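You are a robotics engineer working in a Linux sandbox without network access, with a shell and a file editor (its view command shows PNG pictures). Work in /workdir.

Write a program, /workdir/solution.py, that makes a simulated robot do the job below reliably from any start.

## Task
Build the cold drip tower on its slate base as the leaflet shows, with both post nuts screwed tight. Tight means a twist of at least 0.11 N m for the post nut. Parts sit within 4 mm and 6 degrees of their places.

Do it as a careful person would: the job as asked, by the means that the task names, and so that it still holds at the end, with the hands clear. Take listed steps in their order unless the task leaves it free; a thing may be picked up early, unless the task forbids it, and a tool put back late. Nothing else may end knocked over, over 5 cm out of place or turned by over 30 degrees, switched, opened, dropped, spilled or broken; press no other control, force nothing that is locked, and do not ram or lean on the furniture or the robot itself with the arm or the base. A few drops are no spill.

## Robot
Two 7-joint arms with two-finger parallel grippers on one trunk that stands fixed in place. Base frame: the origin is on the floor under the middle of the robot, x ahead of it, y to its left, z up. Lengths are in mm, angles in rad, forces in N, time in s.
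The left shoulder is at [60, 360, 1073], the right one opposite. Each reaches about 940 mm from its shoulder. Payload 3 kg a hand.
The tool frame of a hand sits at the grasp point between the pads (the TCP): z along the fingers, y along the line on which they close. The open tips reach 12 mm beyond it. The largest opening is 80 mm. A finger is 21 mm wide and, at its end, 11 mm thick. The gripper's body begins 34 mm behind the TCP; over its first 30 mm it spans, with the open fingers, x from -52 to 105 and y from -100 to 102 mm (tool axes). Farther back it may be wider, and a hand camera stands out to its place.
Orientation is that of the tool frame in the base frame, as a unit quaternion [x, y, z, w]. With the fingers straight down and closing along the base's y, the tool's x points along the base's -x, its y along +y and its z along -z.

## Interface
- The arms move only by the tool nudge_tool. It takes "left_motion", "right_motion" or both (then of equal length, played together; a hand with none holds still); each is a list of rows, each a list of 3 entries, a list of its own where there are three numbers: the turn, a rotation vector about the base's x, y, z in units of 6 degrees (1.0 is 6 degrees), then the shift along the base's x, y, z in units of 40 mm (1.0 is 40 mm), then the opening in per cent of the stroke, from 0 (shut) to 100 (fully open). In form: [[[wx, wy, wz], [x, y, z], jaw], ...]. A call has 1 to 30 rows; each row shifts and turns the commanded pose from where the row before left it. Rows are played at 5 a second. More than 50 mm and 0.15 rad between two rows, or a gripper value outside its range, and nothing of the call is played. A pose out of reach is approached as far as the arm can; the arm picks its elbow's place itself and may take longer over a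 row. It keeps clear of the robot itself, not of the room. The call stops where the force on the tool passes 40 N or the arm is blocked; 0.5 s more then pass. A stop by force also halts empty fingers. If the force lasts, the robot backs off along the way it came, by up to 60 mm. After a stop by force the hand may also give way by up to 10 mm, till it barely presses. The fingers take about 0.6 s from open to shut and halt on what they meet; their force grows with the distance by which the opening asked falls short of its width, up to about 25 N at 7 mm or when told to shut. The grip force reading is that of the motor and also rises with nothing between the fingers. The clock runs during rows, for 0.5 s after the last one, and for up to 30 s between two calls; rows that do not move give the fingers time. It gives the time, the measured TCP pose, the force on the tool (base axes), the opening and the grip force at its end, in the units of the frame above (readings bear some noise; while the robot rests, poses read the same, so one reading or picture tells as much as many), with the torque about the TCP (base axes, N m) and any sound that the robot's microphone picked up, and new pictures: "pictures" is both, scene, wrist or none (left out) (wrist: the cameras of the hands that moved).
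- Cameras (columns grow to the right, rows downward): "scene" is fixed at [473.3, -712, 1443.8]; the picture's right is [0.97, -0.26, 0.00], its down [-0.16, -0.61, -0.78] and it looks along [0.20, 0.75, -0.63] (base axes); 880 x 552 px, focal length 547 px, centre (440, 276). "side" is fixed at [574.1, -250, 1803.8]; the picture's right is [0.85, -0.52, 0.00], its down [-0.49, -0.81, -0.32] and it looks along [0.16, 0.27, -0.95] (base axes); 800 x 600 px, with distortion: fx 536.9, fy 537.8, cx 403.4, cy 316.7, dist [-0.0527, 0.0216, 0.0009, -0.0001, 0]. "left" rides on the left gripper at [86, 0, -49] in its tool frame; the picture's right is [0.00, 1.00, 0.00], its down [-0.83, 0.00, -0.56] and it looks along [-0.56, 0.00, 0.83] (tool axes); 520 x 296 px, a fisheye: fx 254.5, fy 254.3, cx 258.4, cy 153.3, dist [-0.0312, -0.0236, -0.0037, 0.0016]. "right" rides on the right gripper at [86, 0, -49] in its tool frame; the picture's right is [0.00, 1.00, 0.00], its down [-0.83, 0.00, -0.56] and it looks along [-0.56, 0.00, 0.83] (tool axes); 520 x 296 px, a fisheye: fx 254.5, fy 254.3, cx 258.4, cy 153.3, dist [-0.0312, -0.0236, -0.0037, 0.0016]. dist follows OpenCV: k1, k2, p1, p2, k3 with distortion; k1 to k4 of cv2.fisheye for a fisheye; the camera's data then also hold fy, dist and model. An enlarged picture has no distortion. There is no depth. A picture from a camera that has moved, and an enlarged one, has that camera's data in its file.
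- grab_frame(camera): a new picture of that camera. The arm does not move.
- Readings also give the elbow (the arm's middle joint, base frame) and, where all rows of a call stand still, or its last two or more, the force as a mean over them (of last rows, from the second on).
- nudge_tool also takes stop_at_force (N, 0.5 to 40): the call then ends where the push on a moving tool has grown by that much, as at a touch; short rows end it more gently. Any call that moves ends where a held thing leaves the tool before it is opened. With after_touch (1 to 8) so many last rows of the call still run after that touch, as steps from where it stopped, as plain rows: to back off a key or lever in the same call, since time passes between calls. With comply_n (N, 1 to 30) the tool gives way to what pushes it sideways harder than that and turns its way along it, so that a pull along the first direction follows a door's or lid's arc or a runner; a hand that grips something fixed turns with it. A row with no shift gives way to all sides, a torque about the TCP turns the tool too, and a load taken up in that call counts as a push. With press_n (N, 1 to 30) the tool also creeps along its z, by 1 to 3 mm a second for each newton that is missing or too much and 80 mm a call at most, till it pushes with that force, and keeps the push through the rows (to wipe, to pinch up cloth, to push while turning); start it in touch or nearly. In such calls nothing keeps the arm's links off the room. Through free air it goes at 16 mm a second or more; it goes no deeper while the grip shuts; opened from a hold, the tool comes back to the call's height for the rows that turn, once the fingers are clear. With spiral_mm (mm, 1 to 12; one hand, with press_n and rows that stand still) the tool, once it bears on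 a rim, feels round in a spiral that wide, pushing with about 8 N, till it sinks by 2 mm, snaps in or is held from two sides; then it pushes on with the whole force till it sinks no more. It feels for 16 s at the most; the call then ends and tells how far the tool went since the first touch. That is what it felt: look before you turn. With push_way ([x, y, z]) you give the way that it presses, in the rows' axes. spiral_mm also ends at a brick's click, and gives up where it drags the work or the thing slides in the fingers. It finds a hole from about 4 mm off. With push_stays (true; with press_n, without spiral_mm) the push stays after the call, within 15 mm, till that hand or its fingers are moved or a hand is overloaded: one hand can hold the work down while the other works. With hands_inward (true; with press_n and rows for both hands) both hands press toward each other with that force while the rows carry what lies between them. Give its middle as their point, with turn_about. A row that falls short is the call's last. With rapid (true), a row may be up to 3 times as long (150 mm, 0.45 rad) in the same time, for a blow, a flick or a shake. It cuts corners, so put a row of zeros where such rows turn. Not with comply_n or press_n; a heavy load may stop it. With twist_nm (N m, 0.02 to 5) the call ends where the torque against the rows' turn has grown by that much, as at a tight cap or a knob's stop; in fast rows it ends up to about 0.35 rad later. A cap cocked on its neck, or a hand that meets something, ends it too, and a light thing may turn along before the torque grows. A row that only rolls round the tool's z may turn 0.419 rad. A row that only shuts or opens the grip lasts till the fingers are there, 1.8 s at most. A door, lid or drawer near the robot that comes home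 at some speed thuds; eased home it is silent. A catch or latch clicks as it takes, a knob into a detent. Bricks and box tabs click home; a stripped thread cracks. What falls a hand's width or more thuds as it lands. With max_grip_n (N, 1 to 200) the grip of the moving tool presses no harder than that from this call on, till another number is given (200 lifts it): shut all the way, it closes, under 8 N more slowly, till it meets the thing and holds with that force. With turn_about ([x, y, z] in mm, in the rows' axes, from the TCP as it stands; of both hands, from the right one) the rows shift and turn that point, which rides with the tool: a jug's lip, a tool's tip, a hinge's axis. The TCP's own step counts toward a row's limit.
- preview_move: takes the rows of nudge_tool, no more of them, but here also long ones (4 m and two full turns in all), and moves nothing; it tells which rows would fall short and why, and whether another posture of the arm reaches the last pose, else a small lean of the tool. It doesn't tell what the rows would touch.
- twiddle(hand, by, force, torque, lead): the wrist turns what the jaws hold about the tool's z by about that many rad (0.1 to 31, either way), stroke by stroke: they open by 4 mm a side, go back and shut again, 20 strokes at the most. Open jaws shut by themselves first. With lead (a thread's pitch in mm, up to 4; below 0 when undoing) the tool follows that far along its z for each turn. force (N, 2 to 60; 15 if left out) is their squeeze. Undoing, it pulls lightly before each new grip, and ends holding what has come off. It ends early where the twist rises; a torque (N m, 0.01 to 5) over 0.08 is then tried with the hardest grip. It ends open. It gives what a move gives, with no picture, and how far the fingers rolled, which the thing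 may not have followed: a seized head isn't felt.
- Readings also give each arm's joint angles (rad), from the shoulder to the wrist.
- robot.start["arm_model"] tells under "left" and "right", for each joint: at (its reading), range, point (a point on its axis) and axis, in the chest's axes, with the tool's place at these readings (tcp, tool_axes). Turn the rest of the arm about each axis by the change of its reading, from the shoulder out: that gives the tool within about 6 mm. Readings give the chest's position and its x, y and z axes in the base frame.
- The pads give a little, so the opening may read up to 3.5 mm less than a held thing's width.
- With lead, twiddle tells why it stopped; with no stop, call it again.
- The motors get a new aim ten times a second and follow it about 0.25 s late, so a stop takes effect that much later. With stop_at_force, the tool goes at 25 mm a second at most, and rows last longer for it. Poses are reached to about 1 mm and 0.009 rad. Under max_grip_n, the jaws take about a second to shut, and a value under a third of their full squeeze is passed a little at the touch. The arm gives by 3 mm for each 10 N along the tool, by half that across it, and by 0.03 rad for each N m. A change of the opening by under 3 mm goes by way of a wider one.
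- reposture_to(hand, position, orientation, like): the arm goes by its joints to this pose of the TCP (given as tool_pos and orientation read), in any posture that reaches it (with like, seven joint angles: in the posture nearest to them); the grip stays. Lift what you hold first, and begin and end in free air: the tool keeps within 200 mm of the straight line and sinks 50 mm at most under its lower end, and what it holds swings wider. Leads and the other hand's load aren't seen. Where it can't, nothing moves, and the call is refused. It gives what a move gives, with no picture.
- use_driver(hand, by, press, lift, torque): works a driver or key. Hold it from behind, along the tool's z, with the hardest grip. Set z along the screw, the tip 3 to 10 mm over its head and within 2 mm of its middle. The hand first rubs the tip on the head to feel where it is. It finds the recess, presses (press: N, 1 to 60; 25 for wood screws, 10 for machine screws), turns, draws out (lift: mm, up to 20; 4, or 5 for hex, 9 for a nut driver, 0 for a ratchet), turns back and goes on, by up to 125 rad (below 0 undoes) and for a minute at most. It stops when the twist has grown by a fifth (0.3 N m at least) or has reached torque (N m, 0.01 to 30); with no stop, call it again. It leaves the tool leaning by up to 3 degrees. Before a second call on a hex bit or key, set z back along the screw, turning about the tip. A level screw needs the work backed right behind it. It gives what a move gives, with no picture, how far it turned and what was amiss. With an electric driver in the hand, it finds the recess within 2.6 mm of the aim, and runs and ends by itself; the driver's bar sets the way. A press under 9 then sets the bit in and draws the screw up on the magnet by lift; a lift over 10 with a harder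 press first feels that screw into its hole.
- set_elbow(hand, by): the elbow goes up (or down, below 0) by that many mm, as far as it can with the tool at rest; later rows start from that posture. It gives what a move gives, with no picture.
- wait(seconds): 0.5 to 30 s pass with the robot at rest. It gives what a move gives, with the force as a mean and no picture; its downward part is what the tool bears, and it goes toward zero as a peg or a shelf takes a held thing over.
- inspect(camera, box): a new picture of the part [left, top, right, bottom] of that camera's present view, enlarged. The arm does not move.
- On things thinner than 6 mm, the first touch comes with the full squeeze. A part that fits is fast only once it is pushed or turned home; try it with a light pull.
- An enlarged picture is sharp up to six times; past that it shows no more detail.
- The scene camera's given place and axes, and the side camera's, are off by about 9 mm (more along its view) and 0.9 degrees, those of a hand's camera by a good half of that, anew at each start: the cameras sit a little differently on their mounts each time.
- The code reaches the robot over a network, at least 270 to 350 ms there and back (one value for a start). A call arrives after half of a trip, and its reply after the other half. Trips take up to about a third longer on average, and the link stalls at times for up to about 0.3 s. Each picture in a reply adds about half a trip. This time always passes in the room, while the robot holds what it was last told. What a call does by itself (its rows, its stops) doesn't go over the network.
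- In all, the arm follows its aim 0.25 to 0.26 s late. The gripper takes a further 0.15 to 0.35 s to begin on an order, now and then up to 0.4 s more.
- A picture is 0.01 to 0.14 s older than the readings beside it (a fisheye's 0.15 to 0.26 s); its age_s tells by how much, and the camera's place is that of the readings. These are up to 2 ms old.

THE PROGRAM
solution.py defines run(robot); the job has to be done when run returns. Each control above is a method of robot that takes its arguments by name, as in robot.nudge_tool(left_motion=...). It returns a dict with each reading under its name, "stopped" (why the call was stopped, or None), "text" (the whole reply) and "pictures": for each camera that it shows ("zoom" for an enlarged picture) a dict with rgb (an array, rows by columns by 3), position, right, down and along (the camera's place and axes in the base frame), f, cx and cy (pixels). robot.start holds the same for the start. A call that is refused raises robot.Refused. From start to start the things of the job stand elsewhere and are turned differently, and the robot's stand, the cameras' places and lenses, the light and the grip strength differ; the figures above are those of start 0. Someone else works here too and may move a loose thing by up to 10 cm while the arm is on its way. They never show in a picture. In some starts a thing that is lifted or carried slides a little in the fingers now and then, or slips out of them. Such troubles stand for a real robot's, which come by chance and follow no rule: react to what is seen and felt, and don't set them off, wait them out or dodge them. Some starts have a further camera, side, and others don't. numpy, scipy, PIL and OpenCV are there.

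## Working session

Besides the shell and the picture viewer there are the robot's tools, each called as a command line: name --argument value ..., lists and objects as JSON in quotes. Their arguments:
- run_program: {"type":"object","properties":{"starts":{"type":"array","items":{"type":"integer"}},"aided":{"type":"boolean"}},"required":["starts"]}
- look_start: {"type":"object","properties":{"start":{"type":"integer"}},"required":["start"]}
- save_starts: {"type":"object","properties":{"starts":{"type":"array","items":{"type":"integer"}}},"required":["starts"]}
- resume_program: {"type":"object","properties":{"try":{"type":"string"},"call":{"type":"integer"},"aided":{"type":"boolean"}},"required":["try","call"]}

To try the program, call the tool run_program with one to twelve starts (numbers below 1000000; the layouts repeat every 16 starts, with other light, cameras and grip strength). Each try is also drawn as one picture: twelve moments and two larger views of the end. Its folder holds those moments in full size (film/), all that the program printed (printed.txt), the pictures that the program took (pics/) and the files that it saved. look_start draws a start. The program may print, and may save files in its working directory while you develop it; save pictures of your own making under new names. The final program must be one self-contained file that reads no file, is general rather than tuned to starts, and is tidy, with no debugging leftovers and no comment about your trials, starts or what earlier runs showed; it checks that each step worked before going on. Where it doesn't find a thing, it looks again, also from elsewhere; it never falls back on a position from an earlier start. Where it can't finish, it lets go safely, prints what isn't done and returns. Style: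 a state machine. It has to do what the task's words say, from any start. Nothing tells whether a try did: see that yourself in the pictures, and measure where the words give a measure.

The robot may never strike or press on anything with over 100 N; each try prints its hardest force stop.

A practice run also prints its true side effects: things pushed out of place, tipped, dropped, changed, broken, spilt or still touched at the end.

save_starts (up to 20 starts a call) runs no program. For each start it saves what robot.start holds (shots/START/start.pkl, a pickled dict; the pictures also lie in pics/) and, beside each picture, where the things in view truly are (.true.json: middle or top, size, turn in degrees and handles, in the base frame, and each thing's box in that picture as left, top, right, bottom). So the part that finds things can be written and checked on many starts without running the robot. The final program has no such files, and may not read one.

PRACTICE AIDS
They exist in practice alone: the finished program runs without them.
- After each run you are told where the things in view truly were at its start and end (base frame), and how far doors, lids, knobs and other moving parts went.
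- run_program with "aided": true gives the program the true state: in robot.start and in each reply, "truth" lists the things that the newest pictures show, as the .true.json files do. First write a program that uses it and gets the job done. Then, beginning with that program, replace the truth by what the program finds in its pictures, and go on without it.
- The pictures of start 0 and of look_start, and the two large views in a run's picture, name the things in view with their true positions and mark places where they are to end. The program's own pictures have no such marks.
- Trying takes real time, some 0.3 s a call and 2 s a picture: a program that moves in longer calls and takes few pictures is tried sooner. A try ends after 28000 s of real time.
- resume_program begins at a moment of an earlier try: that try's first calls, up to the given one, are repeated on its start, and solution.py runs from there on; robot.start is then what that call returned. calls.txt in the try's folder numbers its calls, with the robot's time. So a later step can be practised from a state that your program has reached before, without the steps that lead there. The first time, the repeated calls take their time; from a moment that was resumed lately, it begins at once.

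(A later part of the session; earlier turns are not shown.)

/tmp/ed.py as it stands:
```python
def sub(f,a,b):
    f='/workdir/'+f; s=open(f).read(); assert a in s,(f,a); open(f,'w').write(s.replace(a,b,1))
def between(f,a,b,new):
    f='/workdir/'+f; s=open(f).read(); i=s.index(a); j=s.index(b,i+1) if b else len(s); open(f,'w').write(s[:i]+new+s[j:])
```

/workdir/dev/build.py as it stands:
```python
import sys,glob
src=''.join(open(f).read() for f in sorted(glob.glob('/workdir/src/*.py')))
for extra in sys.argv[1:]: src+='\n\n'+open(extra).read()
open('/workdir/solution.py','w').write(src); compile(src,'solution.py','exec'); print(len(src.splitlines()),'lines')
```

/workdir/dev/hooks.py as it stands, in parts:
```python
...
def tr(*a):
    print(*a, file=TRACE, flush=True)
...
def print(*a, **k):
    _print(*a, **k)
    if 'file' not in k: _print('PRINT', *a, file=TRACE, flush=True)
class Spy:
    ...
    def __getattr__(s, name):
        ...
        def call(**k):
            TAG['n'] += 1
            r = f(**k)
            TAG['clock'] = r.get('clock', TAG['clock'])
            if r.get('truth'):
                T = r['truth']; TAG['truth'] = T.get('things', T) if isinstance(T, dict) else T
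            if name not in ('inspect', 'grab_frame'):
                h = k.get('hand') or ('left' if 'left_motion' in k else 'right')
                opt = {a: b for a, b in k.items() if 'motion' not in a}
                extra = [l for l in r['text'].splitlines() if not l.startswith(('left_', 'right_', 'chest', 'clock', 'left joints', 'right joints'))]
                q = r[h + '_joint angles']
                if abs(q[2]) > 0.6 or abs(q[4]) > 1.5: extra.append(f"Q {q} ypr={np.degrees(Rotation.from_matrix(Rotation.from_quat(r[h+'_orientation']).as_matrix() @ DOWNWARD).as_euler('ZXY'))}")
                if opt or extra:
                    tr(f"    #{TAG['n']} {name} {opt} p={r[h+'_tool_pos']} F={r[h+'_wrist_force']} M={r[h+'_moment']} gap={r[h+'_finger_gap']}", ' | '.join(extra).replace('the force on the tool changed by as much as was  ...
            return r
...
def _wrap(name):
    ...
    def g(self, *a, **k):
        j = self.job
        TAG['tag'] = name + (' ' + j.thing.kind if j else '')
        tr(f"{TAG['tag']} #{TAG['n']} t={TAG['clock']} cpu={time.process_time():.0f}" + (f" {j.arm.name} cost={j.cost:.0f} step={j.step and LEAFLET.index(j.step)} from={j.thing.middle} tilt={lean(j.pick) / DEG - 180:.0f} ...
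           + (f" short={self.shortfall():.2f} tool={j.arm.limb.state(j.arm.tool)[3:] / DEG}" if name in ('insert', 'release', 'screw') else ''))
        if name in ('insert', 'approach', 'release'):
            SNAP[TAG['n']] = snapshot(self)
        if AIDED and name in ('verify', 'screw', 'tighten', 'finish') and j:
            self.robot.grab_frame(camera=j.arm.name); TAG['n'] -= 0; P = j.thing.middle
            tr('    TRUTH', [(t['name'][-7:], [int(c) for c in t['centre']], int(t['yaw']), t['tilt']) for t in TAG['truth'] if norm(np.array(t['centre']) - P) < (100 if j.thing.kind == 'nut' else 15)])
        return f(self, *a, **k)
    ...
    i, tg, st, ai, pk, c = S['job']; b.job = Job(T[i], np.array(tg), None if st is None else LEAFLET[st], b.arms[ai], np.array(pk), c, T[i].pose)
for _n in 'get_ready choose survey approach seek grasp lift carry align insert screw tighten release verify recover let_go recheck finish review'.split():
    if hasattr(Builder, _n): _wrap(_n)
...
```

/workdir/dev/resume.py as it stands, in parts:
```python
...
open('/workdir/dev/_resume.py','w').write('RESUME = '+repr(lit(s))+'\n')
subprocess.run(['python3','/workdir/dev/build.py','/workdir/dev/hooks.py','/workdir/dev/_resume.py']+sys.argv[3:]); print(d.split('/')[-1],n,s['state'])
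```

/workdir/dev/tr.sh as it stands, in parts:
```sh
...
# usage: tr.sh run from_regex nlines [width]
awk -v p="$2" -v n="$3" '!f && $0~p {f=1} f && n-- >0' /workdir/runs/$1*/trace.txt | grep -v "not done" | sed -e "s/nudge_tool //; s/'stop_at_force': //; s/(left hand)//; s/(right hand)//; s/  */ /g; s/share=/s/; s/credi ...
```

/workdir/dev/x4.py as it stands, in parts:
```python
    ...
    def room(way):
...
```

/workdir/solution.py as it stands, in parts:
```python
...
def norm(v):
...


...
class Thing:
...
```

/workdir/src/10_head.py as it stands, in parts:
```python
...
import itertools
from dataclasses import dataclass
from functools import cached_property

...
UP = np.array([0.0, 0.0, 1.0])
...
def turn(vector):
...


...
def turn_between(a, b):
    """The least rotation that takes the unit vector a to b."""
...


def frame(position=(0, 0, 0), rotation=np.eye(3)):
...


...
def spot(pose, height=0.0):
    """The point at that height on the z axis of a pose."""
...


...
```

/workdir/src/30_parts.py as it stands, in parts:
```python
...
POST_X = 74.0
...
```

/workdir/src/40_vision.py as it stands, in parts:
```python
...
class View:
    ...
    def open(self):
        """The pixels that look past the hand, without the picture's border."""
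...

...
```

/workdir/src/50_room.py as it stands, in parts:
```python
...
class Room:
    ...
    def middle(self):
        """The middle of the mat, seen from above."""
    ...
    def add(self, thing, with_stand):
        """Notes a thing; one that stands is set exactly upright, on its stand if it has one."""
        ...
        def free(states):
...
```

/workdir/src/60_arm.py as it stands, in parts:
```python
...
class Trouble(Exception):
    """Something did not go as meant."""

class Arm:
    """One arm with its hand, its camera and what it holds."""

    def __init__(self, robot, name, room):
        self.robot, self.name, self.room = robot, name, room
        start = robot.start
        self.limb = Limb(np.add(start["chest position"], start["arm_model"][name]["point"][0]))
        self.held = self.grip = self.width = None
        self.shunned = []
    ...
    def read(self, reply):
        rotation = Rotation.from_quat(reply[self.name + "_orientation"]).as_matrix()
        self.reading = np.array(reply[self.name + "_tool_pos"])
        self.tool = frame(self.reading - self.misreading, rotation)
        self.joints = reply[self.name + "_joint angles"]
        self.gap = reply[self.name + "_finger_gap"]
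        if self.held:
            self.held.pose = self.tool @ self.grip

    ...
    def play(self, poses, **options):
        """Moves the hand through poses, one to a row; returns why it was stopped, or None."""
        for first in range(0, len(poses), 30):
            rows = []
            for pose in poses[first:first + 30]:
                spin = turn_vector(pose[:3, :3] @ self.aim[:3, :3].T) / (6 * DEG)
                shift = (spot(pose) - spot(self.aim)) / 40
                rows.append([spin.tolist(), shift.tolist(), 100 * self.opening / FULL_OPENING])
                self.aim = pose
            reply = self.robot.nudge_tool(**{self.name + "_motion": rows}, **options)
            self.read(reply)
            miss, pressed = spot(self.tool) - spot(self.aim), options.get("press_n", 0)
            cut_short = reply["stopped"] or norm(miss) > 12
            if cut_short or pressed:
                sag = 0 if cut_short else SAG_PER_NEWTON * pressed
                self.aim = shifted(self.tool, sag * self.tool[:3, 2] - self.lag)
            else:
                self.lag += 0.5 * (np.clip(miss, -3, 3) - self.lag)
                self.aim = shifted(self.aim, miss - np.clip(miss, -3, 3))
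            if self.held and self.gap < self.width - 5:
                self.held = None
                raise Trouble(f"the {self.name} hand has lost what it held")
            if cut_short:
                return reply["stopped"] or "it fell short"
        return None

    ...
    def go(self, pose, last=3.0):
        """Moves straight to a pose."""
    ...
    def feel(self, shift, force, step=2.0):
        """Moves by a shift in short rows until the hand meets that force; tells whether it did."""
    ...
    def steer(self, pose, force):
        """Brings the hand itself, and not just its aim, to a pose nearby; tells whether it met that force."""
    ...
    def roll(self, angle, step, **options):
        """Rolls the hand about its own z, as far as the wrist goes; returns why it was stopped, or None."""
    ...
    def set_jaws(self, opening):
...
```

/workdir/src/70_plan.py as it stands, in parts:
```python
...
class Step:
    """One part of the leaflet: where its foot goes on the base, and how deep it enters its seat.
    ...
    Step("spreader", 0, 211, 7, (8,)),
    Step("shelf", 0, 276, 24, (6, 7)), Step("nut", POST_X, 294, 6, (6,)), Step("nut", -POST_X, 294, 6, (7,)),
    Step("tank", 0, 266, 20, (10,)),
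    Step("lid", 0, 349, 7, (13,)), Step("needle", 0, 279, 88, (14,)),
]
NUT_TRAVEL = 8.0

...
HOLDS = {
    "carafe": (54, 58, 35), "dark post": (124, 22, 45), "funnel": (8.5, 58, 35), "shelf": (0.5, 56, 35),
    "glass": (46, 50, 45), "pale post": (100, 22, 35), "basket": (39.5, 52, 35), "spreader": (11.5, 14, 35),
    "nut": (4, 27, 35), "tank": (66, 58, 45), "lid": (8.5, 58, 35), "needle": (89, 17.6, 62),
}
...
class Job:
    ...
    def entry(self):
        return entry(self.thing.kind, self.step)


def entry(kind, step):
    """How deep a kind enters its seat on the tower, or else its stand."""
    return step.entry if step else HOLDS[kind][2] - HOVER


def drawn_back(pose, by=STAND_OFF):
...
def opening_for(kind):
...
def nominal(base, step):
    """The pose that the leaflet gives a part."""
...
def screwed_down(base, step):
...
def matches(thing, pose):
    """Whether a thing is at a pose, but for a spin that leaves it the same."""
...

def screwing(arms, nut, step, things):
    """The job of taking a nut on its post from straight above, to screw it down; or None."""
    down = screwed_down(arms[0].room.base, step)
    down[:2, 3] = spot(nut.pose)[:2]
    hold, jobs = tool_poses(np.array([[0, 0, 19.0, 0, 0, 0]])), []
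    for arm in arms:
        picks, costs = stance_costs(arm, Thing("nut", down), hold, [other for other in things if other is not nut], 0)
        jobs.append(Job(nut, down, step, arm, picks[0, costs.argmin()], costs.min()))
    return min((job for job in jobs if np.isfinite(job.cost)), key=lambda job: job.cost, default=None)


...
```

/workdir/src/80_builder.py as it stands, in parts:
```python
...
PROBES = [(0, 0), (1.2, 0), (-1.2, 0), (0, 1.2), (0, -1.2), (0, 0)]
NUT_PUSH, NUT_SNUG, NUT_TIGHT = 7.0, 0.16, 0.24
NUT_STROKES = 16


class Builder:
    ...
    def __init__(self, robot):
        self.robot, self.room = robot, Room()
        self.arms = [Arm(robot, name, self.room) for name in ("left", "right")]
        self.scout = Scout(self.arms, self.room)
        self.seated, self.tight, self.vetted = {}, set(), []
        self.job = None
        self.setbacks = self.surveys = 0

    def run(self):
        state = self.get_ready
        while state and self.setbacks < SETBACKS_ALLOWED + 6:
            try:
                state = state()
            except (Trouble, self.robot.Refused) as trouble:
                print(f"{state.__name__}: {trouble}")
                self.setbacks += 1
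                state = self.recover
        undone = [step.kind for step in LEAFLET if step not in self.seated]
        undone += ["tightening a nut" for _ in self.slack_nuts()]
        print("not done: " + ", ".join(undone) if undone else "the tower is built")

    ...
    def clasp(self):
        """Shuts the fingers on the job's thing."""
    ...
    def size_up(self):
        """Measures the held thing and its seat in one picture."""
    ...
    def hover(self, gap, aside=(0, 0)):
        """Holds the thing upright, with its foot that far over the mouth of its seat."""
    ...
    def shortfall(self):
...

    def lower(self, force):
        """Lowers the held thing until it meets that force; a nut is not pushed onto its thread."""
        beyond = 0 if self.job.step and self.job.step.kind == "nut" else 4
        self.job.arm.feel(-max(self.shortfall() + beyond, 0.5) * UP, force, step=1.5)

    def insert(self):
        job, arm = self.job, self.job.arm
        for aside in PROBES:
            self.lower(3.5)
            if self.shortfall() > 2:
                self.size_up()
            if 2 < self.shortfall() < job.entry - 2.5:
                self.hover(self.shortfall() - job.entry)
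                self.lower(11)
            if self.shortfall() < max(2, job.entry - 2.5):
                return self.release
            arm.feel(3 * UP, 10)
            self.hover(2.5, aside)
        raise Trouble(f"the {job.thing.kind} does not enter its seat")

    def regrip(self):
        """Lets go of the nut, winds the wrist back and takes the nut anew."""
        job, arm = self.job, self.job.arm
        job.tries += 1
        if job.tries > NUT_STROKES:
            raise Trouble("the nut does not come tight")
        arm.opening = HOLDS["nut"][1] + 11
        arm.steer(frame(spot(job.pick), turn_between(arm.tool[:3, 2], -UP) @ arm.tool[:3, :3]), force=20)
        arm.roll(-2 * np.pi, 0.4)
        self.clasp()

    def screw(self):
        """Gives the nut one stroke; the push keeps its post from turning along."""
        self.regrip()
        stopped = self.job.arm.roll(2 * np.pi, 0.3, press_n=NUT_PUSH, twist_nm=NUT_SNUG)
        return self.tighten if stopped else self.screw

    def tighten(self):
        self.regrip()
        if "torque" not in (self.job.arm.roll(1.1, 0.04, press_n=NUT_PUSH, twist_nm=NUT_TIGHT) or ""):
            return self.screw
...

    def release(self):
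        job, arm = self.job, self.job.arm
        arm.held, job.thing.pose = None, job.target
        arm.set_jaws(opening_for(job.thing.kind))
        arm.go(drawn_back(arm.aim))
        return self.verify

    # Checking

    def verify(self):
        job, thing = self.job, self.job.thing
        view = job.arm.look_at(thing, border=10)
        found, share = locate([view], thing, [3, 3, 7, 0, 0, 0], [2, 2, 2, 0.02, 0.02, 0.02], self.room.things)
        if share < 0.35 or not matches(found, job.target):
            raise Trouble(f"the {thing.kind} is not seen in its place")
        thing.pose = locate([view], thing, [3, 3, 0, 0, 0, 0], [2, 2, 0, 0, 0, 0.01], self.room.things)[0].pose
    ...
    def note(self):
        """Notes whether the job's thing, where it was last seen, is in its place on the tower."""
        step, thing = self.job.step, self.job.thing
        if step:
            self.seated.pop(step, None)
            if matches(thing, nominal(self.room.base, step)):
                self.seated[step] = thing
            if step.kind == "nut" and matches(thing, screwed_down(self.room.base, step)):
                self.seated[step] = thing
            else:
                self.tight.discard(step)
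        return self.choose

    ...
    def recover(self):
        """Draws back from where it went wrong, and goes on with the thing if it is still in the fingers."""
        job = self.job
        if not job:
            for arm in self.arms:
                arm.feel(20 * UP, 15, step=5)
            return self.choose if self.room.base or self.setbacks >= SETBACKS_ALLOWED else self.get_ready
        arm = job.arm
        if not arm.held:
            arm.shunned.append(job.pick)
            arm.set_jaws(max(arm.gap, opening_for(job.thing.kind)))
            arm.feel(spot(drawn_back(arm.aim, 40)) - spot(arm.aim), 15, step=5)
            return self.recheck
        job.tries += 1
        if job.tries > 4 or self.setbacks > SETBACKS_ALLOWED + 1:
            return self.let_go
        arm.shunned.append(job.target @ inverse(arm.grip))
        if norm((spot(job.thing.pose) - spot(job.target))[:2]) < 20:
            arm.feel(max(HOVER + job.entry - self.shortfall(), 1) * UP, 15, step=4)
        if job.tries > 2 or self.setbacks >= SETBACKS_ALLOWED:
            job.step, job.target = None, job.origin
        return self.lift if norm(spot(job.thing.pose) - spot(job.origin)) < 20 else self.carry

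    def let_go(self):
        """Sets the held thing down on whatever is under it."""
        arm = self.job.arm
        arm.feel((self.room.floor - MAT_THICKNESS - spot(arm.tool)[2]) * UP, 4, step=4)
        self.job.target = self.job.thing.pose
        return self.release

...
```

```bash
cd /workdir && cat src/55_search.py; sed -n '/^class Room/,$p' src/50_room.py; cat /tmp/ed.py
```

```text
# --------------------------------------------------------------------------------------- search

def resting(kind, rotation, places, level):
    """Poses of a kind, turned so, with its middle over places and its lowest point at a level."""
    shape = SHAPES[kind]
    height = np.broadcast_to(level + shape.depth(rotation[2]), places.shape[:-1])
    middles = np.concatenate([places, height[..., None]], axis=-1)
    return frame(middles - rotation[:, 2] * shape.height / 2, rotation)


def attitudes(kind, upright):
    """Rotations in which a kind stands, or else in which it may lean or lie."""
    shape, lengthwise = SHAPES[kind], turn(90 * DEG * UP)
    if isinstance(shape, Slab):
        return [lengthwise] if upright else list(turn(np.outer(np.arange(0, 180, 4) * DEG, UP)))
    if upright:
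        return [lengthwise]
    lever, rotations = max(shape.height / 2, shape.radius / 2), []
    for angle in [20 * DEG] + [angle for angle in shape.leans() if angle > 0.1]:
        count = 1 + int(2 * np.pi * lever * abs(np.sin(angle)) / (3 + lever / 16))
        rotations += [turn(2 * np.pi * k / count * UP) @ turn([0, angle, 0]) for k in range(count)]
    return rotations


def sightings(views, kind, poses, slack):
    """How much of its outline and colour the views show for a kind at many equally turned poses."""
    sums, shape = np.zeros((4, len(poses))), SHAPES[kind]
    tiles = np.floor((spot(poses) - spot(poses).min(axis=0))[:, :2] / 112) @ [1000, 1]
    for tile in np.unique(tiles):
        some = tiles == tile
        there = Thing(kind, poses[some].mean(axis=0))
        for view in views:
            scale = view.scale(there.middle)
            if view.inside(view.project(there.middle[None]), -56 * scale)[0]:
                apart = scale * np.clip(max(shape.radius, shape.height / 3) / 3.5, 4, 10)
                sums[:2, some] += edge_scores(view, there, poses[some], slack, (), apart, True)
                sums[2:, some] += np.sum(view.likeness(kind, apply(poses[some], shape.marks)), axis=2)
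    return sums[0] / (sums[1] + 15) * np.sqrt(sums[2] / (sums[3] + 1))


def overlaps(thing, others):
    """Whether a thing would fill the same space as another that it can't stand in."""
    balls = apply(thing.pose, thing.shape.balls[:, :3])
    return any(np.min(other.distance(balls) - thing.shape.balls[:, 3]) < -7 for other in others
               if STANDS.get(thing.kind) != other.kind and STANDS.get(other.kind) != thing.kind)


def credit(views, thing, share):
    """How well the views bear out a thing of which that share of the outline was found."""
    like, shown = np.sum([view.likeness(thing.kind, apply(thing.pose, thing.shape.marks)) for view in views],
                         axis=(0, 2))
    return share * np.sqrt(like / (shown + 1))


def promising(views, kind, room, places, others):
    """Those places over which the views show something of a kind's colour that is no known thing."""
    shape = SHAPES[kind]
    points = np.column_stack([places, room.level(places) + min(shape.radius, shape.height / 2)])
    like, shown = np.sum([view.likeness(kind, points) for view in views], axis=0)
    worth = like / (shown + 0.5) * (room.gaps(points, 0.0, others) > 0.5 * min(shape.radius, shape.height))
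    return places[np.argsort(-worth)[:800]]


def search(views, kind, room, places, others, upright=True, count=4):
    """The likeliest things of a kind over some places, best first, each with its credit."""
    if kind == "needle" and upright:
        stands = [other for other in others if other.kind != STANDS[kind]]
        return [(Thing(kind, thing.pose), worth)
                for thing, worth in search(views, "needle in its stand", room, places, stands)]
    if not upright and kind in TINTS:
        places = promising(views, kind, room, places, others)
    guesses = []
    for rotation in attitudes(kind, upright):
        poses = resting(kind, rotation, places, room.level(places) + RAISED.get(kind, 0) * upright)
        scores = sightings(views, kind, poses, 2.4 if upright else 3.0)
        for _ in range(25 if upright else 6):
            best = scores.argmax()
            guesses.append((scores[best], Thing(kind, poses[best])))
            scores[norm(places - places[best]) < 22] = 0
    guesses = [thing for score, thing in sorted(guesses, key=lambda guess: -guess[0])
               if score > 0.15 and not overlaps(thing, others)]
    found = []
    for guess in guesses[:count if upright else 3 * count]:
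        showing = [view for view in views if view.inside(view.project(guess.middle[None]), 10)[0]]
        swing = 0.03 if upright else 0.2
        spread = [2, 2, 1 if upright else 4, swing, swing, swing]
        if showing:
            thing, share = locate(showing, guess, [3, 3, 0 if upright else 6, 0, 0, 0], spread, others, step=1.5)
            found.append((thing, credit(showing, thing, share)))
    return sorted(found, key=lambda pair: -pair[1])
class Room:
    """The table with its things, the leaflet behind them and the wall shelf above."""

    def __init__(self):
        self.things = []
        self.base = None

    @property
    def floor(self):
        return TABLE_HEIGHT if self.base is None else spot(self.base.pose)[2]

    @property
    def middle(self):
        """The middle of the mat, seen from above."""
        return np.zeros(2) if self.base is None else spot(self.base.pose)[:2] + MAT_MIDDLE

    def add(self, thing, with_stand):
        """Notes a thing; one that stands is set exactly upright, on its stand if it has one."""
        self.things.append(thing)
        if lean(thing.pose) < 4 * DEG:
            foot = np.append(thing.middle[:2], self.level(thing.middle))
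            rotation = turn(heading(thing.pose) * UP)
            thing.pose = frame(foot + RAISED.get(thing.kind, 0) * UP, rotation)
            if with_stand and STANDS.get(thing.kind, "ring") != "ring":
                self.things.append(Thing(STANDS[thing.kind], frame(foot, rotation)))

    def without(self, *things):
        return [thing for thing in self.things if thing not in things]

    def beyond_mat(self, points):
        """How far each point lies outside the mat, seen from above; below 0 inside."""
        if self.base is None:
            return np.full(points.shape[:-1], -AMPLE)
        return (np.abs(points[..., :2] - self.middle) - MAT_HALF).max(axis=-1)

    def level(self, points):
        """The height of the mat or the table under each point."""
        return self.floor - MAT_THICKNESS * (self.beyond_mat(points) > 0)

    def ground(self, points):
        """The distance of each point from the mat and the table."""
        up, out = points[..., 2] - self.floor, self.beyond_mat(points) - 1
        return np.minimum(up + MAT_THICKNESS, np.where(out > 0, np.hypot(out, np.maximum(up, 0)), up))

    def places(self, step, border=28):
        """Points all over the mat and the strip of table round it."""
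        return self.middle + grid(*[steps(half + border, step) for half in MAT_HALF])

    def walls(self, points):
        if self.base is None:
            return np.full(points.shape[:-1], AMPLE * 10)
        out, up = points[..., 0] - spot(self.base.pose)[0], points[..., 2] - self.floor
        before, below = 150 - out, 515 - up
        shelf = np.hypot(np.maximum(before, 0), np.maximum(below, 0)) + np.minimum(np.maximum(before, below), 0)
        return np.minimum(shelf, 0.93 * (290 + 0.4 * up - out))

    def gaps(self, centres, radii, things):
        """The gap between each of many spheres and the nearest of some things, up to AMPLE."""
        least, radii = np.full(centres.shape[:-1], AMPLE), np.broadcast_to(radii, centres.shape[:-1])
        low = (centres - radii[..., None]).reshape(-1, 3).min(axis=0)
        high = (centres + radii[..., None]).reshape(-1, 3).max(axis=0)
        for thing in things:
            middle, reach = thing.middle, np.hypot(thing.shape.radius, thing.shape.height / 2) + AMPLE
            if np.all((middle > low - reach) & (middle < high + reach)):
                apart = centres - middle
                near = np.einsum("...i,...i", apart, apart) < (radii + reach) ** 2
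                least[near] = np.minimum(least[near], thing.distance(centres[near]) - radii[near])
        return least

    def clearance(self, limb, poses, gap, things, load=None):
        """For each tool pose, the least gap of arm, hand and load, and the leeway of the joints."""
        leeway, links, _ = limb.posture(poses)
        clear, some = np.full(len(poses), -AMPLE), leeway > 0
        if some.any():
            balls = hand_balls(gap) if load is None else np.vstack([hand_balls(gap), load])
            centres = np.concatenate([apply(poses[some], balls[:, :3]), links[some]], axis=1)
            radii = np.concatenate([balls[:, 3], np.full(links.shape[1], 62.0)])
            over_floor = self.ground(centres) - radii
            over_floor[:, :12] = np.where(over_floor[:, :12] > 0.5, AMPLE, -1)
            other_arm = limb.side * centres[..., 1] + 330 - radii
            clear[some] = np.min([self.gaps(centres, radii, things), self.walls(centres) - radii,
                                  over_floor, other_arm], axis=(0, 2))
        return clear, leeway

    def route(self, limb, start, goal, gap, things, load=None):
        """States that lead from start to goal clear of everything, by preference high up; or None."""
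        end_gaps, end_leeway = self.clearance(limb, tool_poses(np.array([start, goal])), gap, things, load)
        if end_leeway[1] <= 0 or end_gaps[1] < 0:
            return None

        def free(states):
            clear, leeway = self.clearance(limb, tool_poses(states), gap, things, load)
            away = norm((states[:, None] - [start, goal]) * STATE_SCALE)
            wanted = np.minimum(TRAVEL_GAP, (end_gaps - 1.5 + 0.12 * away).min(axis=1))
            return ((clear >= wanted) & (leeway > 0)) | (away[:, 0] < 12)

        for count in (60, 300, 900):
            nodes = self._waypoints(limb, start, goal, count)
            nodes = np.vstack([start, goal, nodes[free(nodes)][:count // 5 + 30]])
            apart = nodes[:, None] - nodes
            low = np.clip((self.floor + 210 - nodes[:, 2]) / 120, 0, 1)
            cost = norm(apart * STATE_SCALE) + 1.5 * norm(apart[..., :2]) * (low[:, None] + low) + 50
            known = set()
            for _ in range(count * 2):
                total, before = dijkstra(cost, indices=0, return_predecessors=True)
                if np.isinf(total[1]):
                    break
                chain = [1]
                while chain[0]:
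                    chain.insert(0, before[chain[0]])
                for a, b in zip(chain, chain[1:]):
                    if (a, b) not in known:
                        samples = int(norm(apart[a, b] * STATE_SCALE) / 9) + 2
                        if not free(np.linspace(nodes[a], nodes[b], samples)).all():
                            cost[a, b] = cost[b, a] = 0
                            break
                        known.add((a, b))
                else:
                    return nodes[chain]
        return None

    def _waypoints(self, limb, start, goal, count):
        ends = np.array([start, goal])
        heights = [start[2], goal[2]] + list(self.floor + np.array([170, 215, 280, 350, 420]))
        plain = [[*place[:2], z, *way[3:]] for z in heights for place in ends for way in ends]
        chance = np.random.default_rng(count)
        mixed = start + (goal - start) * np.clip(chance.uniform(-0.4, 1.4, (count, 6)), 0, 1)
        mixed[:, :3] += chance.uniform([-170, -130, -20], [30, 130, 240], (count, 3))
        mixed[:, 3] += chance.normal(0, 0.5, count) * (np.arange(count) % 3 == 0)
        return np.vstack([plain, mixed])
def sub(f,a,b):
    f='/workdir/'+f; s=open(f).read(); assert a in s,(f,a); open(f,'w').write(s.replace(a,b,1))
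def between(f,a,b,new):
    f='/workdir/'+f; s=open(f).read(); i=s.index(a); j=s.index(b,i+1) if b else len(s); open(f,'w').write(s[:i]+new+s[j:])
```

```bash
cd /workdir && grep -n "ROLL_" src/50_room.py && python3 - <<'E'
import sys; sys.path.insert(0,'/tmp')
from ed import *
sub('src/70_plan.py','Step("nut", POST_X, 294, 6, (6,)), Step("nut", -POST_X, 294, 6, (7,)),','Step("nut", POST_X, 293.5, 6.5, (6,)), Step("nut", -POST_X, 293.5, 6.5, (7,)),')
sub('src/70_plan.py','Step("needle", 0, 279, 88, (14,))','Step("needle", 0, 281, 86, (14,))')
sub('src/70_plan.py','NUT_TRAVEL = 8.0','NUT_TRAVEL, NUT_DROP = 7.5, 2.0')
sub('src/70_plan.py','''        return entry(self.thing.kind, self.step)
''','''        return entry(self.thing.kind, self.step)

    @property
    def drop(self):
        """How far above its seat the thing is let go: a nut finds its thread best when it is free."""
        return NUT_DROP if self.step and self.step.kind == "nut" else 0.0
''')
sub('src/60_arm.py','''        self.gap = reply[self.name + "_finger_gap"]
''','''        self.gap = reply[self.name + "_finger_gap"]
        self.twist = -rotation[:, 2] @ reply[self.name + "_moment"]
''')
sub('src/60_arm.py','''class Arm:''','''class Lost(Trouble):
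    """A held thing has left the fingers."""


class Arm:''')
sub('src/60_arm.py','raise Trouble(f"the {self.name} hand has lost what it held")','raise Lost(f"the {self.name} hand has lost what it held")')
f='src/80_builder.py'
sub(f,'''NUT_PUSH, NUT_SNUG, NUT_TIGHT = 7.0, 0.16, 0.24
NUT_STROKES = 16
''','''NUT_PUSH, NUT_SNUG, NUT_TIGHT = 7.0, 0.1, 0.18
NUT_STROKE, QUICK_STROKES, STROKES_ALLOWED = 5.1, 7, 16
''')
sub(f,'''        self.job = None
        self.setbacks = self.surveys = 0
''','''        self.job, self.strokes = None, Counter()
        self.setbacks = self.surveys = 0
''')
sub('src/10_head.py','from dataclasses import dataclass\n','from collections import Counter\nfrom dataclasses import dataclass\n')
sub(f,'''                state = self.recover
''','''                state = self.mourn if isinstance(trouble, Lost) else self.recover
''')
between(f,'    def lower(self, force):','    # Checking','''    def lower(self, force):
        """Lowers the held thing until it meets that force, or is where it is to be let go."""
        beyond = -self.job.drop or 4
        self.job.arm.feel(-max(self.shortfall() + beyond, 0.5) * UP, force, step=1.5)

    def insert(self):
        job, arm = self.job, self.job.arm
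        home = job.drop + 2
        for aside in PROBES:
            self.lower(3.5)
            if self.shortfall() > home:
                self.size_up()
            if home < self.shortfall() < job.entry - 2.5:
                self.hover(self.shortfall() - job.entry)
                self.lower(11)
            if self.shortfall() < max(home, job.entry - 2.5):
                return self.release
            arm.feel(3 * UP, 10)
            self.hover(2.5, aside)
        raise Trouble(f"the {job.thing.kind} does not enter its seat")

    def release(self):
        job, arm = self.job, self.job.arm
        arm.held, job.thing.pose = None, job.target
        if job.drop:
            self.unhook()
        arm.set_jaws(opening_for(job.thing.kind))
        arm.go(drawn_back(arm.aim))
        return self.verify

    # Screwing

    def unhook(self):
        """Eases the pads off a nut, whose ribs can cling to them."""
        arm = self.job.arm
        arm.set_jaws(HOLDS["nut"][1] + 8)
        arm.feel(-3 * UP, 8, step=1.0)
        arm.play(arm.aim @ frame(rotation=turn(np.outer([1, 2, 3, 2, 1, 0], -0.07 * UP))), stop_at_force=8)

    def screw(self):
        """Gives the nut one stroke, slowly once it may meet the shelf; the push keeps its post from turning."""
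        job, arm = self.job, self.job.arm
        self.strokes[job.step] += 1
        if self.strokes[job.step] > STROKES_ALLOWED:
            raise Trouble("the nut does not come tight")
        arm.opening = HOLDS["nut"][1] + 11
        arm.steer(frame(spot(job.pick), turn_between(arm.tool[:3, 2], -UP) @ arm.tool[:3, :3]), force=20)
        arm.roll(-2 * np.pi, 0.4)
        self.clasp()
        angle, step = (NUT_STROKE, 0.3) if self.strokes[job.step] <= QUICK_STROKES else (NUT_STROKE - 0.8, 0.04)
        return self.tighten if arm.roll(angle, step, press_n=NUT_PUSH, twist_nm=NUT_SNUG) else self.screw

    def tighten(self):
        """Turns on bit by bit until the nut bears the twist at rest, then lets the tower unwind."""
        arm, borne = self.job.arm, 0
        for _ in range(24):
            arm.roll(0 if borne else 0.03, 0.03)
            borne = borne + 1 if arm.twist > NUT_TIGHT else 0
            if borne == 3:
                self.tight.add(self.job.step)
                break
        for _ in range(12):
            if arm.twist > 0.04:
                arm.roll(-0.025, 0.025)
        return self.release if borne == 3 else self.screw

''')
sub(f,'''    def let_go(self):''','''    def mourn(self):
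        """Draws back after a thing has left the fingers."""
        arm = self.job.arm
        arm.set_jaws(opening_for(self.job.thing.kind))
        arm.feel(spot(drawn_back(arm.aim, 40)) - spot(arm.aim), 15, step=5)
        return self.recheck if self.job.thing.middle[2] - self.job.origin[2, 3] < 0 else self.seek

    def let_go(self):''')
E
sed -n '/^class View/,$p' src/40_vision.py
```

```text
33:    ROLL_MIDDLE, ROLL_RANGE = -0.785, 2.86
43:        about = np.arctan2(out[:, 1], out[:, 0]) + self.side * (self.ROLL_MIDDLE + self.posture(many)[2])
65:        roll = wrap(-self.side * roll - self.ROLL_MIDDLE)
67:        angles = np.min([bend - 0.25, 2.6 - bend, 2.0 - twist, self.ROLL_RANGE - 0.12 - np.abs(roll)], axis=0)
class View:
    """An enlarged picture of a hand camera, with the pose of the hand that took it."""

    DIRECTIONS = 8

    def __init__(self, picture, mount, tool, gap):
        self.rgb = picture["rgb"]
        self.size = np.array(self.rgb.shape[1::-1])
        self.focal = picture["f"]
        self.centre = np.array([picture["cx"], picture["cy"]]) - 0.5
        self.stated = camera_pose(picture)
        self.mount, self.tool, self.gap = mount, tool, gap
        self.tone = cv2.GaussianBlur(np.sqrt(self.rgb.astype(np.float32) + 6) * 16, (0, 0), 0.9)
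        self._responses = {}

    @property
    def camera(self):
        return self.stated @ self.mount

    def project(self, points, camera=None):
        local = apply(inverse(self.camera if camera is None else camera), points)
        return self.focal * local[..., :2] / np.maximum(local[..., 2:], 1.0) + self.centre

    def scale(self, point):
        """Pixels to the mm at a point."""
        return self.focal / max(20.0, (point - spot(self.camera)) @ self.camera[:3, 2])

    def inside(self, pixels, border=3):
        return np.all((pixels > border) & (pixels < self.size - 1 - border), axis=-1)

    def behind_hand(self, points):
        """Whether the hand's own body or fingers hide each of the points."""
        local = apply(inverse(self.tool), np.vstack([points, spot(self.camera)]))
        eye, way = local[-1], local[:-1] - local[-1]
        way = np.where(np.abs(way) < 1e-6, 1e-6, way)
        hidden, g = np.zeros(len(points), bool), self.gap / 2
        boxes = [((-32, -104, -120), (22, 104, -36))]
        for s in (-1, 1):
            boxes += [((-11.5, s * (g - 0.5), -12), (11.5, s * (g + 16), 13.5)),
                      ((-13, s * (g + 5), -40), (13, s * (g + 27), -8))]
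        for a, b in boxes:
            near, far = (np.array(a) - eye) / way, (np.array(b) - eye) / way
            enter, leave = np.minimum(near, far).max(axis=1), np.maximum(near, far).min(axis=1)
            hidden |= (enter < leave) & (enter < 1) & (leave > 0)
        return hidden

    @cached_property
    def open(self):
        """The pixels that look past the hand, without the picture's border."""
        cells = grid(np.arange(0, self.size[1], 4), np.arange(0, self.size[0], 4))[:, ::-1] + 1.5
        rays = np.column_stack([(cells - self.centre) / self.focal, np.ones(len(cells))])
        free = ~self.behind_hand(apply(self.camera, 400 * rays)).reshape(-1, (self.size[0] + 3) // 4)
        free = cv2.erode(free.astype(np.uint8), np.ones((3, 3)), borderValue=0)
        return cv2.resize(free, tuple(self.size), interpolation=cv2.INTER_NEAREST) > 0

    def sample(self, image, pixels):
        flat = pixels.reshape(-1, pixels.shape[-2], 2).astype(np.float32)
        values = cv2.remap(image, flat[..., 0], flat[..., 1], cv2.INTER_LINEAR,
                           borderMode=cv2.BORDER_REPLICATE)
        return values.reshape(pixels.shape[:-1] + image.shape[2:])

    @cached_property
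    def slopes(self):
        """The products xx, xy and yy of the slopes of tone."""
        dx = cv2.Sobel(self.tone, cv2.CV_32F, 1, 0, scale=1 / 8)
        dy = cv2.Sobel(self.tone, cv2.CV_32F, 0, 1, scale=1 / 8)
        return [cv2.GaussianBlur(np.mean(a * b, axis=2), (0, 0), 0.8)
                for a, b in ((dx, dx), (dx, dy), (dy, dy))]

    @cached_property
    def faint(self):
        """The least slope of tone that counts as an edge in this picture."""
        return max(0.35, 2.5 * np.percentile(np.sqrt(self.slopes[0] + self.slopes[2]), 30))

    @cached_property
    def tints(self):
        """For each pixel its lightness, redness and blueness, as logarithms against the pale mat."""
        colour = np.log(cv2.GaussianBlur(self.rgb, (0, 0), 1.5).astype(np.float32) + 4)
        some = colour[::4, ::4].reshape(-1, 3)
        colour -= np.median(some[some.min(axis=1) >= np.percentile(some.min(axis=1), 75)], axis=0)
        return colour @ np.array([[1 / 3, 1, 0], [1 / 3, -1, -1], [1 / 3, 0, 1]], np.float32)

    def likeness(self, kind, points):
        """How much the colour at each of many points is that of a kind, and whether it is shown."""
        pixels = np.clip(self.project(points) + 0.5, 0, self.size - 1).astype(int)
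        shown = self.open[pixels[..., 1], pixels[..., 0]]
        if kind not in TINTS:
            return shown * 1.0, shown
        *tint, lightness_spread = TINTS[kind]
        miss = (self.tints[pixels[..., 1], pixels[..., 0]] - tint) / [lightness_spread, 0.11, 0.11]
        return shown / (1 + (dot(miss, miss) / 4) ** 2), shown

    def response(self, slack):
        """For each direction, how surely an edge that faces that way lies within slack pixels."""
        slack = int(round(slack))
        if slack not in self._responses:
            xx, xy, yy = self.slopes
            strength = np.sqrt(np.hypot(xx - yy, 2 * xy))
            facing = 0.5 * np.arctan2(2 * xy, xx - yy)
            crest = strength / (cv2.dilate(strength, np.ones((3, 3))) + 1e-6)
            sure = strength ** 2 / (strength ** 2 + self.faint ** 2) * crest
            disc = cv2.getStructuringElement(cv2.MORPH_ELLIPSE, (2 * slack + 1,) * 2)
            layers = []
            for k in range(self.DIRECTIONS):
                fit = np.maximum(np.cos(2 * (facing - k * np.pi / self.DIRECTIONS)), 0) ** 2
                layer = cv2.dilate(sure * np.minimum(1.3 * fit, 1).astype(np.float32), disc)
                layer = cv2.GaussianBlur(layer, (0, 0), 0.5 + 0.4 * slack)
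                layers.append((255 * layer).astype(np.uint8))
            self._responses[slack] = np.stack(layers)
        return self._responses[slack]


def camera_pose(picture):
    axes = np.array([picture["right"], picture["down"], picture["along"]], float).T
    return frame(picture["position"], Rotation.from_matrix(axes).as_matrix())


def outline(view, thing, others=(), pixels_apart=4.0, whole=False):
    """The edges of a thing that a view shows: points in its own frame, pixels and their normals.

    With whole, they include those that lie outside the picture or behind the hand.
    """
    eye = spot(view.camera)
    own_eye = apply(inverse(thing.pose), eye[None])[0]
    points, ways = thing.shape.edges(own_eye, pixels_apart / view.scale(thing.middle))
    world = apply(thing.pose, points)
    keep = (world - eye) @ view.camera[:3, 2] > 15
    if not whole:
        keep &= view.inside(view.project(world))
        keep[keep] = ~view.behind_hand(world[keep])
    if not thing.shape.clear:
        keep[keep] = ~in_the_way(thing.shape, points[keep], own_eye)
    for other in others:
        if other is not thing and not other.shape.clear and keep.any():
            keep[keep] = ~other.hides(world[keep], eye)
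    pixels = view.project(world[keep])
    along = unit(view.project(world[keep] + 0.1 * ways[keep] @ thing.pose[:3, :3].T) - pixels)
    return points[keep], pixels, along[:, ::-1] * [1, -1]


def edge_scores(view, thing, poses, slack, others=(), pixels_apart=9.0, whole=False):
    """The summed edge response of a thing at each of some nearby poses, and the points counted."""
    points, _, normals = outline(view, thing, others, pixels_apart, whole)
    facing = np.round(np.arctan2(normals[:, 1], normals[:, 0]) / np.pi * view.DIRECTIONS).astype(int)
    pixels = np.clip(view.project(apply(poses, points)) + 0.5, 0, view.size - 1).astype(int)
    shown = view.open[pixels[..., 1], pixels[..., 0]] | (not whole)
    layers = view.response(slack * view.scale(thing.middle))
    values = layers[facing % view.DIRECTIONS, pixels[..., 1], pixels[..., 0]] * shown
    return values.sum(axis=1) / 255, shown.sum(axis=1)


def find_edges(view, pixels, normals, reach):
    """How far along each normal the likeliest edge lies, and how sure it is."""
    along = steps(reach + 2, 0.5)
    sideways = normals[:, None, ::-1] * [1, -1]
    line = pixels[:, None] + along[:, None] * normals[:, None]
    tone = sum(view.sample(view.tone, line + s * sideways) for s in (-1.2, 0, 1.2)) / 3
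    slope = np.sqrt(np.mean((tone[:, 4:] - tone[:, :-4]) ** 2, axis=2)) / 2
    along, mid = along[3:-3], slope[:, 1:-1]
    crest = (mid >= slope[:, :-2]) & (mid > slope[:, 2:])
    worth = crest * np.sqrt(mid) * np.exp(-0.5 * (along / (0.7 * reach)) ** 2)
    rows, best = np.arange(len(pixels)), worth.argmax(axis=1)
    before, top, after = (slope[rows, best + k] for k in range(3))
    between = np.clip(0.25 * (before - after) / np.minimum(before - 2 * top + after, -1e-6), -0.3, 0.3)
    return along[best] + between, crest[rows, best] * top ** 2 / (top ** 2 + view.faint ** 2)


def fit_edges(views, model, spread, reaches, others=()):
    """Adjusts parameters until outlines lie on the pictures' edges.

    model(parameters) gives a thing and a camera pose for each view; spread says how far from zero
    each parameter is expected to be. Returns the parameters and the share of the outline found.
    """
    values, share = np.zeros(len(spread)), 0.0
    for reach in reaches:
        matches = []
        for k, (view, (thing, camera)) in enumerate(zip(views, model(values))):
            as_seen = Thing(thing.kind, view.camera @ inverse(camera) @ thing.pose)
            points, pixels, normals = outline(view, as_seen, others)
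            if len(points) > 8:
                window = max(1.5, reach * view.scale(as_seen.middle))
                offsets, sure = find_edges(view, pixels, normals, window)
                matches.append((k, points, pixels + offsets[:, None] * normals, normals, sure, window))
        if not matches:
            return values, 0.0

        def misses(values):
            state = model(values)
            return [dot(views[k].project(apply(state[k][0].pose, points), state[k][1]) - found, normals)
                    for k, points, found, normals, _, _ in matches]

        for _ in range(3):
            weights = [np.sqrt(m[4] / (1 + (miss / max(0.6, 0.3 * m[5])) ** 2)) / 3
                       for m, miss in zip(matches, misses(values))]

            def cost(values):
                return np.concatenate([w * miss for w, miss in zip(weights, misses(values))]
                                      + [values / spread])

            now = cost(values)
            slope = np.stack([(cost(values + d) - now) / d.sum() for d in np.diag(spread) * 1e-3], axis=1)
            values = values - np.linalg.lstsq(slope, now, rcond=None)[0]
        hits = np.concatenate([m[4] * (np.abs(miss) < 1.3) for m, miss in zip(matches, misses(values))])
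        share = hits.sum() / max(len(hits), 50)
    return values, share


def nudged(pose, pivot, axes, change):
    """A pose after a shift and a turn about a pivot, both given along axes; also for many."""
    rotation = turn(change[..., 3:] @ axes.T)
    position = pivot + change[..., :3] @ axes.T + rotation @ (spot(pose) - pivot)
    return frame(position, rotation @ pose[:3, :3])


def locate(views, thing, search, spread, others=(), pivot=None, axes=np.eye(3), step=1.0):
    """Finds a thing near its pose: first over a grid of changes, then by fitting its edges.

    search and spread give, for three shifts and three turns, how far to look and how far the fit
    may stray. Returns the thing as found and the share of its outline that was seen.
    """
    pivot = thing.middle if pivot is None else pivot
    others = [other for other in others if other is not thing]
    lever = max(thing.shape.radius, thing.shape.height / 1.5)
    changes = grid(*[steps(reach, step if k < 3 else step / lever) for k, reach in enumerate(search)])
    poses = nudged(thing.pose, pivot, axes, changes)
    scores = sum(edge_scores(view, thing, poses, 0.4 * step, others)[0] for view in views)
    best = np.argmax(scores * (1 - 0.04 * norm(changes / (np.array(search) + 1e-6)) ** 2))
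    start, pivot = poses[best], pivot + axes @ changes[best, :3]
    free = np.flatnonzero(spread)

    def model(values):
        change = np.zeros(6)
        change[free] = values
        moved = Thing(thing.kind, nudged(start, pivot, axes, change))
        return [(moved, view.camera) for view in views]

    reaches = np.geomspace(1.2 * step, 0.4, 3 + int(step))
    values, share = fit_edges(views, model, np.array(spread, float)[free], reaches, others)
    return model(values)[0][0], share


def calibrate(views, base):
    """Finds the base's pose and how the cameras of the views truly sit; returns how well that fits."""
    mounts = list({id(view.mount): view.mount for view in views}.values())
    which = [[mount is view.mount for mount in mounts].index(True) for view in views]
    spread = np.array([12, 12, 4, 0.05] + [6, 6, 9, 0.012, 0.012, 0.012, 0.003] * len(mounts))

    def unpack(values):
        pose = frame(spot(base.pose) + values[:3], turn(values[3] * UP) @ base.pose[:3, :3])
        return pose, [frame(v[:3], turn(v[3:6]) / [1 + v[6], 1 + v[6], 1]) for v in values[4:].reshape(-1, 7)]

    def model(values):
        pose, errors = unpack(values + first)
        return [(Thing("base", pose), view.stated @ errors[k]) for view, k in zip(views, which)]

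    marks = grid([-POST_X, 0, POST_X], [-30, 30], [base.shape.height])
    search, loose = [30, 30, 33, 0, 0, 0], [4, 4, 6, 0.02, 0.02, 0.02]
    seen = [view.project(apply(locate([view], base, search, loose, step=3)[0].pose, marks)) for view in views]

    def misses(values):
        return np.concatenate([(view.project(apply(thing.pose, marks), camera) - pixels).ravel() / 3
                               for view, (thing, camera), pixels in zip(views, model(values), seen)]
                              + [values / spread])

    first = np.zeros(len(spread))
    first = least_squares(misses, first, x_scale=spread, loss="soft_l1").x
    values, share = fit_edges(views, model, spread, (2.0, 1.2, 0.8, 0.6))
    base.pose, errors = unpack(values + first)
    for mount, error in zip(mounts, errors):
        mount[:] = error
    return share
```

```bash
cd /workdir && python3 - <<'E'
import sys; sys.path.insert(0,'/tmp')
from ed import *
sub('src/60_arm.py','''class Lost(Trouble):
    """A held thing has left the fingers."""


''','')
sub('src/60_arm.py','raise Lost(','raise Trouble(')
f='src/80_builder.py'
sub(f,'state = self.mourn if isinstance(trouble, Lost) else self.recover','state = self.recover')
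between(f,'    def mourn(self):','    def let_go(self):','''    def withdraw(self):
        """Takes the empty hand away; the thing is looked for first where it was taken or was to go."""
        job, arm = self.job, self.job.arm
        arm.shunned.append(job.pick)
        arm.set_jaws(max(arm.gap, opening_for(job.thing.kind)))
        arm.feel(spot(drawn_back(arm.aim, 40)) - spot(arm.aim), 15, step=5)
        if job.origin is None:
            return self.recheck
        for pose in (job.target, job.origin):
            if norm((Thing(job.thing.kind, pose).middle - job.thing.middle)[:2]) < 30:
                job.thing.pose = pose
                return self.recheck
        return self.seek

''')
between(f,'''        if not arm.held:
            arm.shunned''','        job.tries += 1','''        if not arm.held:
            return self.withdraw
''')
sub('dev/hooks.py',"recover let_go recheck finish review","recover withdraw let_go recheck finish review")
# log sounds from any reply, and all seated parts' truth at verify
sub('dev/hooks.py',"            if name not in ('inspect', 'grab_frame'):\n","            if name in ('inspect', 'grab_frame') and 'heard' in r['text']: tr('    heard in', name, [l for l in r['text'].splitlines() if 'heard' in l])\n            if name not in ('inspect', 'grab_frame'):\n")
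sub('dev/hooks.py',"                q = r[h + '_joint angles']\n","                q = r[h + '_joint angles']; extra.sort(key=lambda l: 'heard' not in l)\n")
sub('dev/hooks.py',"if opt or extra:","if opt or extra or TAG['tag'].startswith('tighten'):")
sub('dev/hooks.py',"as far along as the tool got', 'FORCE')","as far along as the tool got', 'FORCE').replace('the torque grew by the amount asked; the commanded pose is now the measured one', 'TORQUE')")
sub('dev/hooks.py',"(100 if j.thing.kind == 'nut' else 15)","(120 if j.thing.kind == 'nut' else 15)")
sub('dev/hooks.py',"if name in ('insert', 'approach', 'release'):","if name in ('insert', 'approach', 'release', 'withdraw'):")
E
sed -n '/def recover/,/def recheck/p' src/80_builder.py; python3 dev/build.py dev/hooks.py; python3 -m pyflakes solution.py 2>/dev/null | head
```

```text
    def recover(self):
        """Draws back from where it went wrong, and goes on with the thing if it is still in the fingers."""
        job = self.job
        if not job:
            for arm in self.arms:
                arm.feel(20 * UP, 15, step=5)
            return self.choose if self.room.base or self.setbacks >= SETBACKS_ALLOWED else self.get_ready
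        arm = job.arm
        if not arm.held:
            return self.withdraw
        job.tries += 1
        if job.tries > 4 or self.setbacks > SETBACKS_ALLOWED + 1:
            return self.let_go
        arm.shunned.append(job.target @ inverse(arm.grip))
        if norm((spot(job.thing.pose) - spot(job.target))[:2]) < 20:
            arm.feel(max(HOVER + job.entry - self.shortfall(), 1) * UP, 15, step=4)
        if job.tries > 2 or self.setbacks >= SETBACKS_ALLOWED:
            job.step, job.target = None, job.origin
        return self.lift if norm(spot(job.thing.pose) - spot(job.origin)) < 20 else self.carry

    def withdraw(self):
        """Takes the empty hand away; the thing is looked for first where it was taken or was to go."""
        job, arm = self.job, self.job.arm
        arm.shunned.append(job.pick)
        arm.set_jaws(max(arm.gap, opening_for(job.thing.kind)))
        arm.feel(spot(drawn_back(arm.aim, 40)) - spot(arm.aim), 15, step=5)
        if job.origin is None:
            return self.recheck
        for pose in (job.target, job.origin):
            if norm((Thing(job.thing.kind, pose).middle - job.thing.middle)[:2]) < 30:
                job.thing.pose = pose
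                return self.recheck
        return self.seek

    def let_go(self):
        """Sets the held thing down on whatever is under it."""
        arm = self.job.arm
        arm.feel((self.room.floor - MAT_THICKNESS - spot(arm.tool)[2]) * UP, 4, step=4)
        self.job.target = self.job.thing.pose
        return self.release

    def recheck(self):
1925 lines
```

```bash
cd /workdir && python3 - <<'E'
import sys; sys.path.insert(0,'/tmp')
from ed import *
f='src/80_builder.py'
between(f,'''        if step:
            self.seated.pop(step, None)''','''        return self.choose

    def finish''','''        if step:
            self.seated.pop(step, None)
            if matches(thing, nominal(self.room.base, step)) or threaded(thing, self.room.base, step):
                self.seated[step] = thing
            if not matches(thing, screwed_down(self.room.base, step)):
                self.tight.discard(step)
''')
sub('src/70_plan.py','''def screwing(''','''def threaded(thing, base, step):
    """Whether a thing is a nut on the thread of its post, which it would lift if it were pulled."""
    return thing.kind == "nut" and norm(spot(thing.pose) - spot(nominal(base, step), -NUT_TRAVEL / 2)) < 7


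def screwing(''')
E
python3 dev/build.py dev/hooks.py
cat > dev/sum.py <<'E'
"""usage: sum.py RUN -> per start: time, prints, sounds, end truth errors if known"""
import sys,glob,re
for d in sorted(glob.glob(f'/workdir/runs/{sys.argv[1]}_start*'),key=lambda d:int(d.split('start')[1])):
    T=open(d+'/trace.txt').read().splitlines(); s=int(d.split('start')[1]); state=''; out=[]
    for n,l in enumerate(T):
        if re.match(r'[a-z_]+ .*#\d+ t=',l): state=' '.join(l.split(' t=')[0].split())
        if l.startswith('PRINT'): out.append(f'   L{n+1} [{state}] {l[6:110]}')
        if 'heard' in l: out.append(f'   L{n+1} [{state}] '+l[l.index('heard'):][:40].split('|')[0])
        if 'step=None' in l: out.append(f'   L{n+1} aside {l[9:].split(" #")[0]}')
        if 'Traceback' in l: out+=T[n:][-8:]
    print(f'== {s} (layout {s%16})',T[-1][:24]); print('\n'.join(out))
E
```

```text
1928 lines
```

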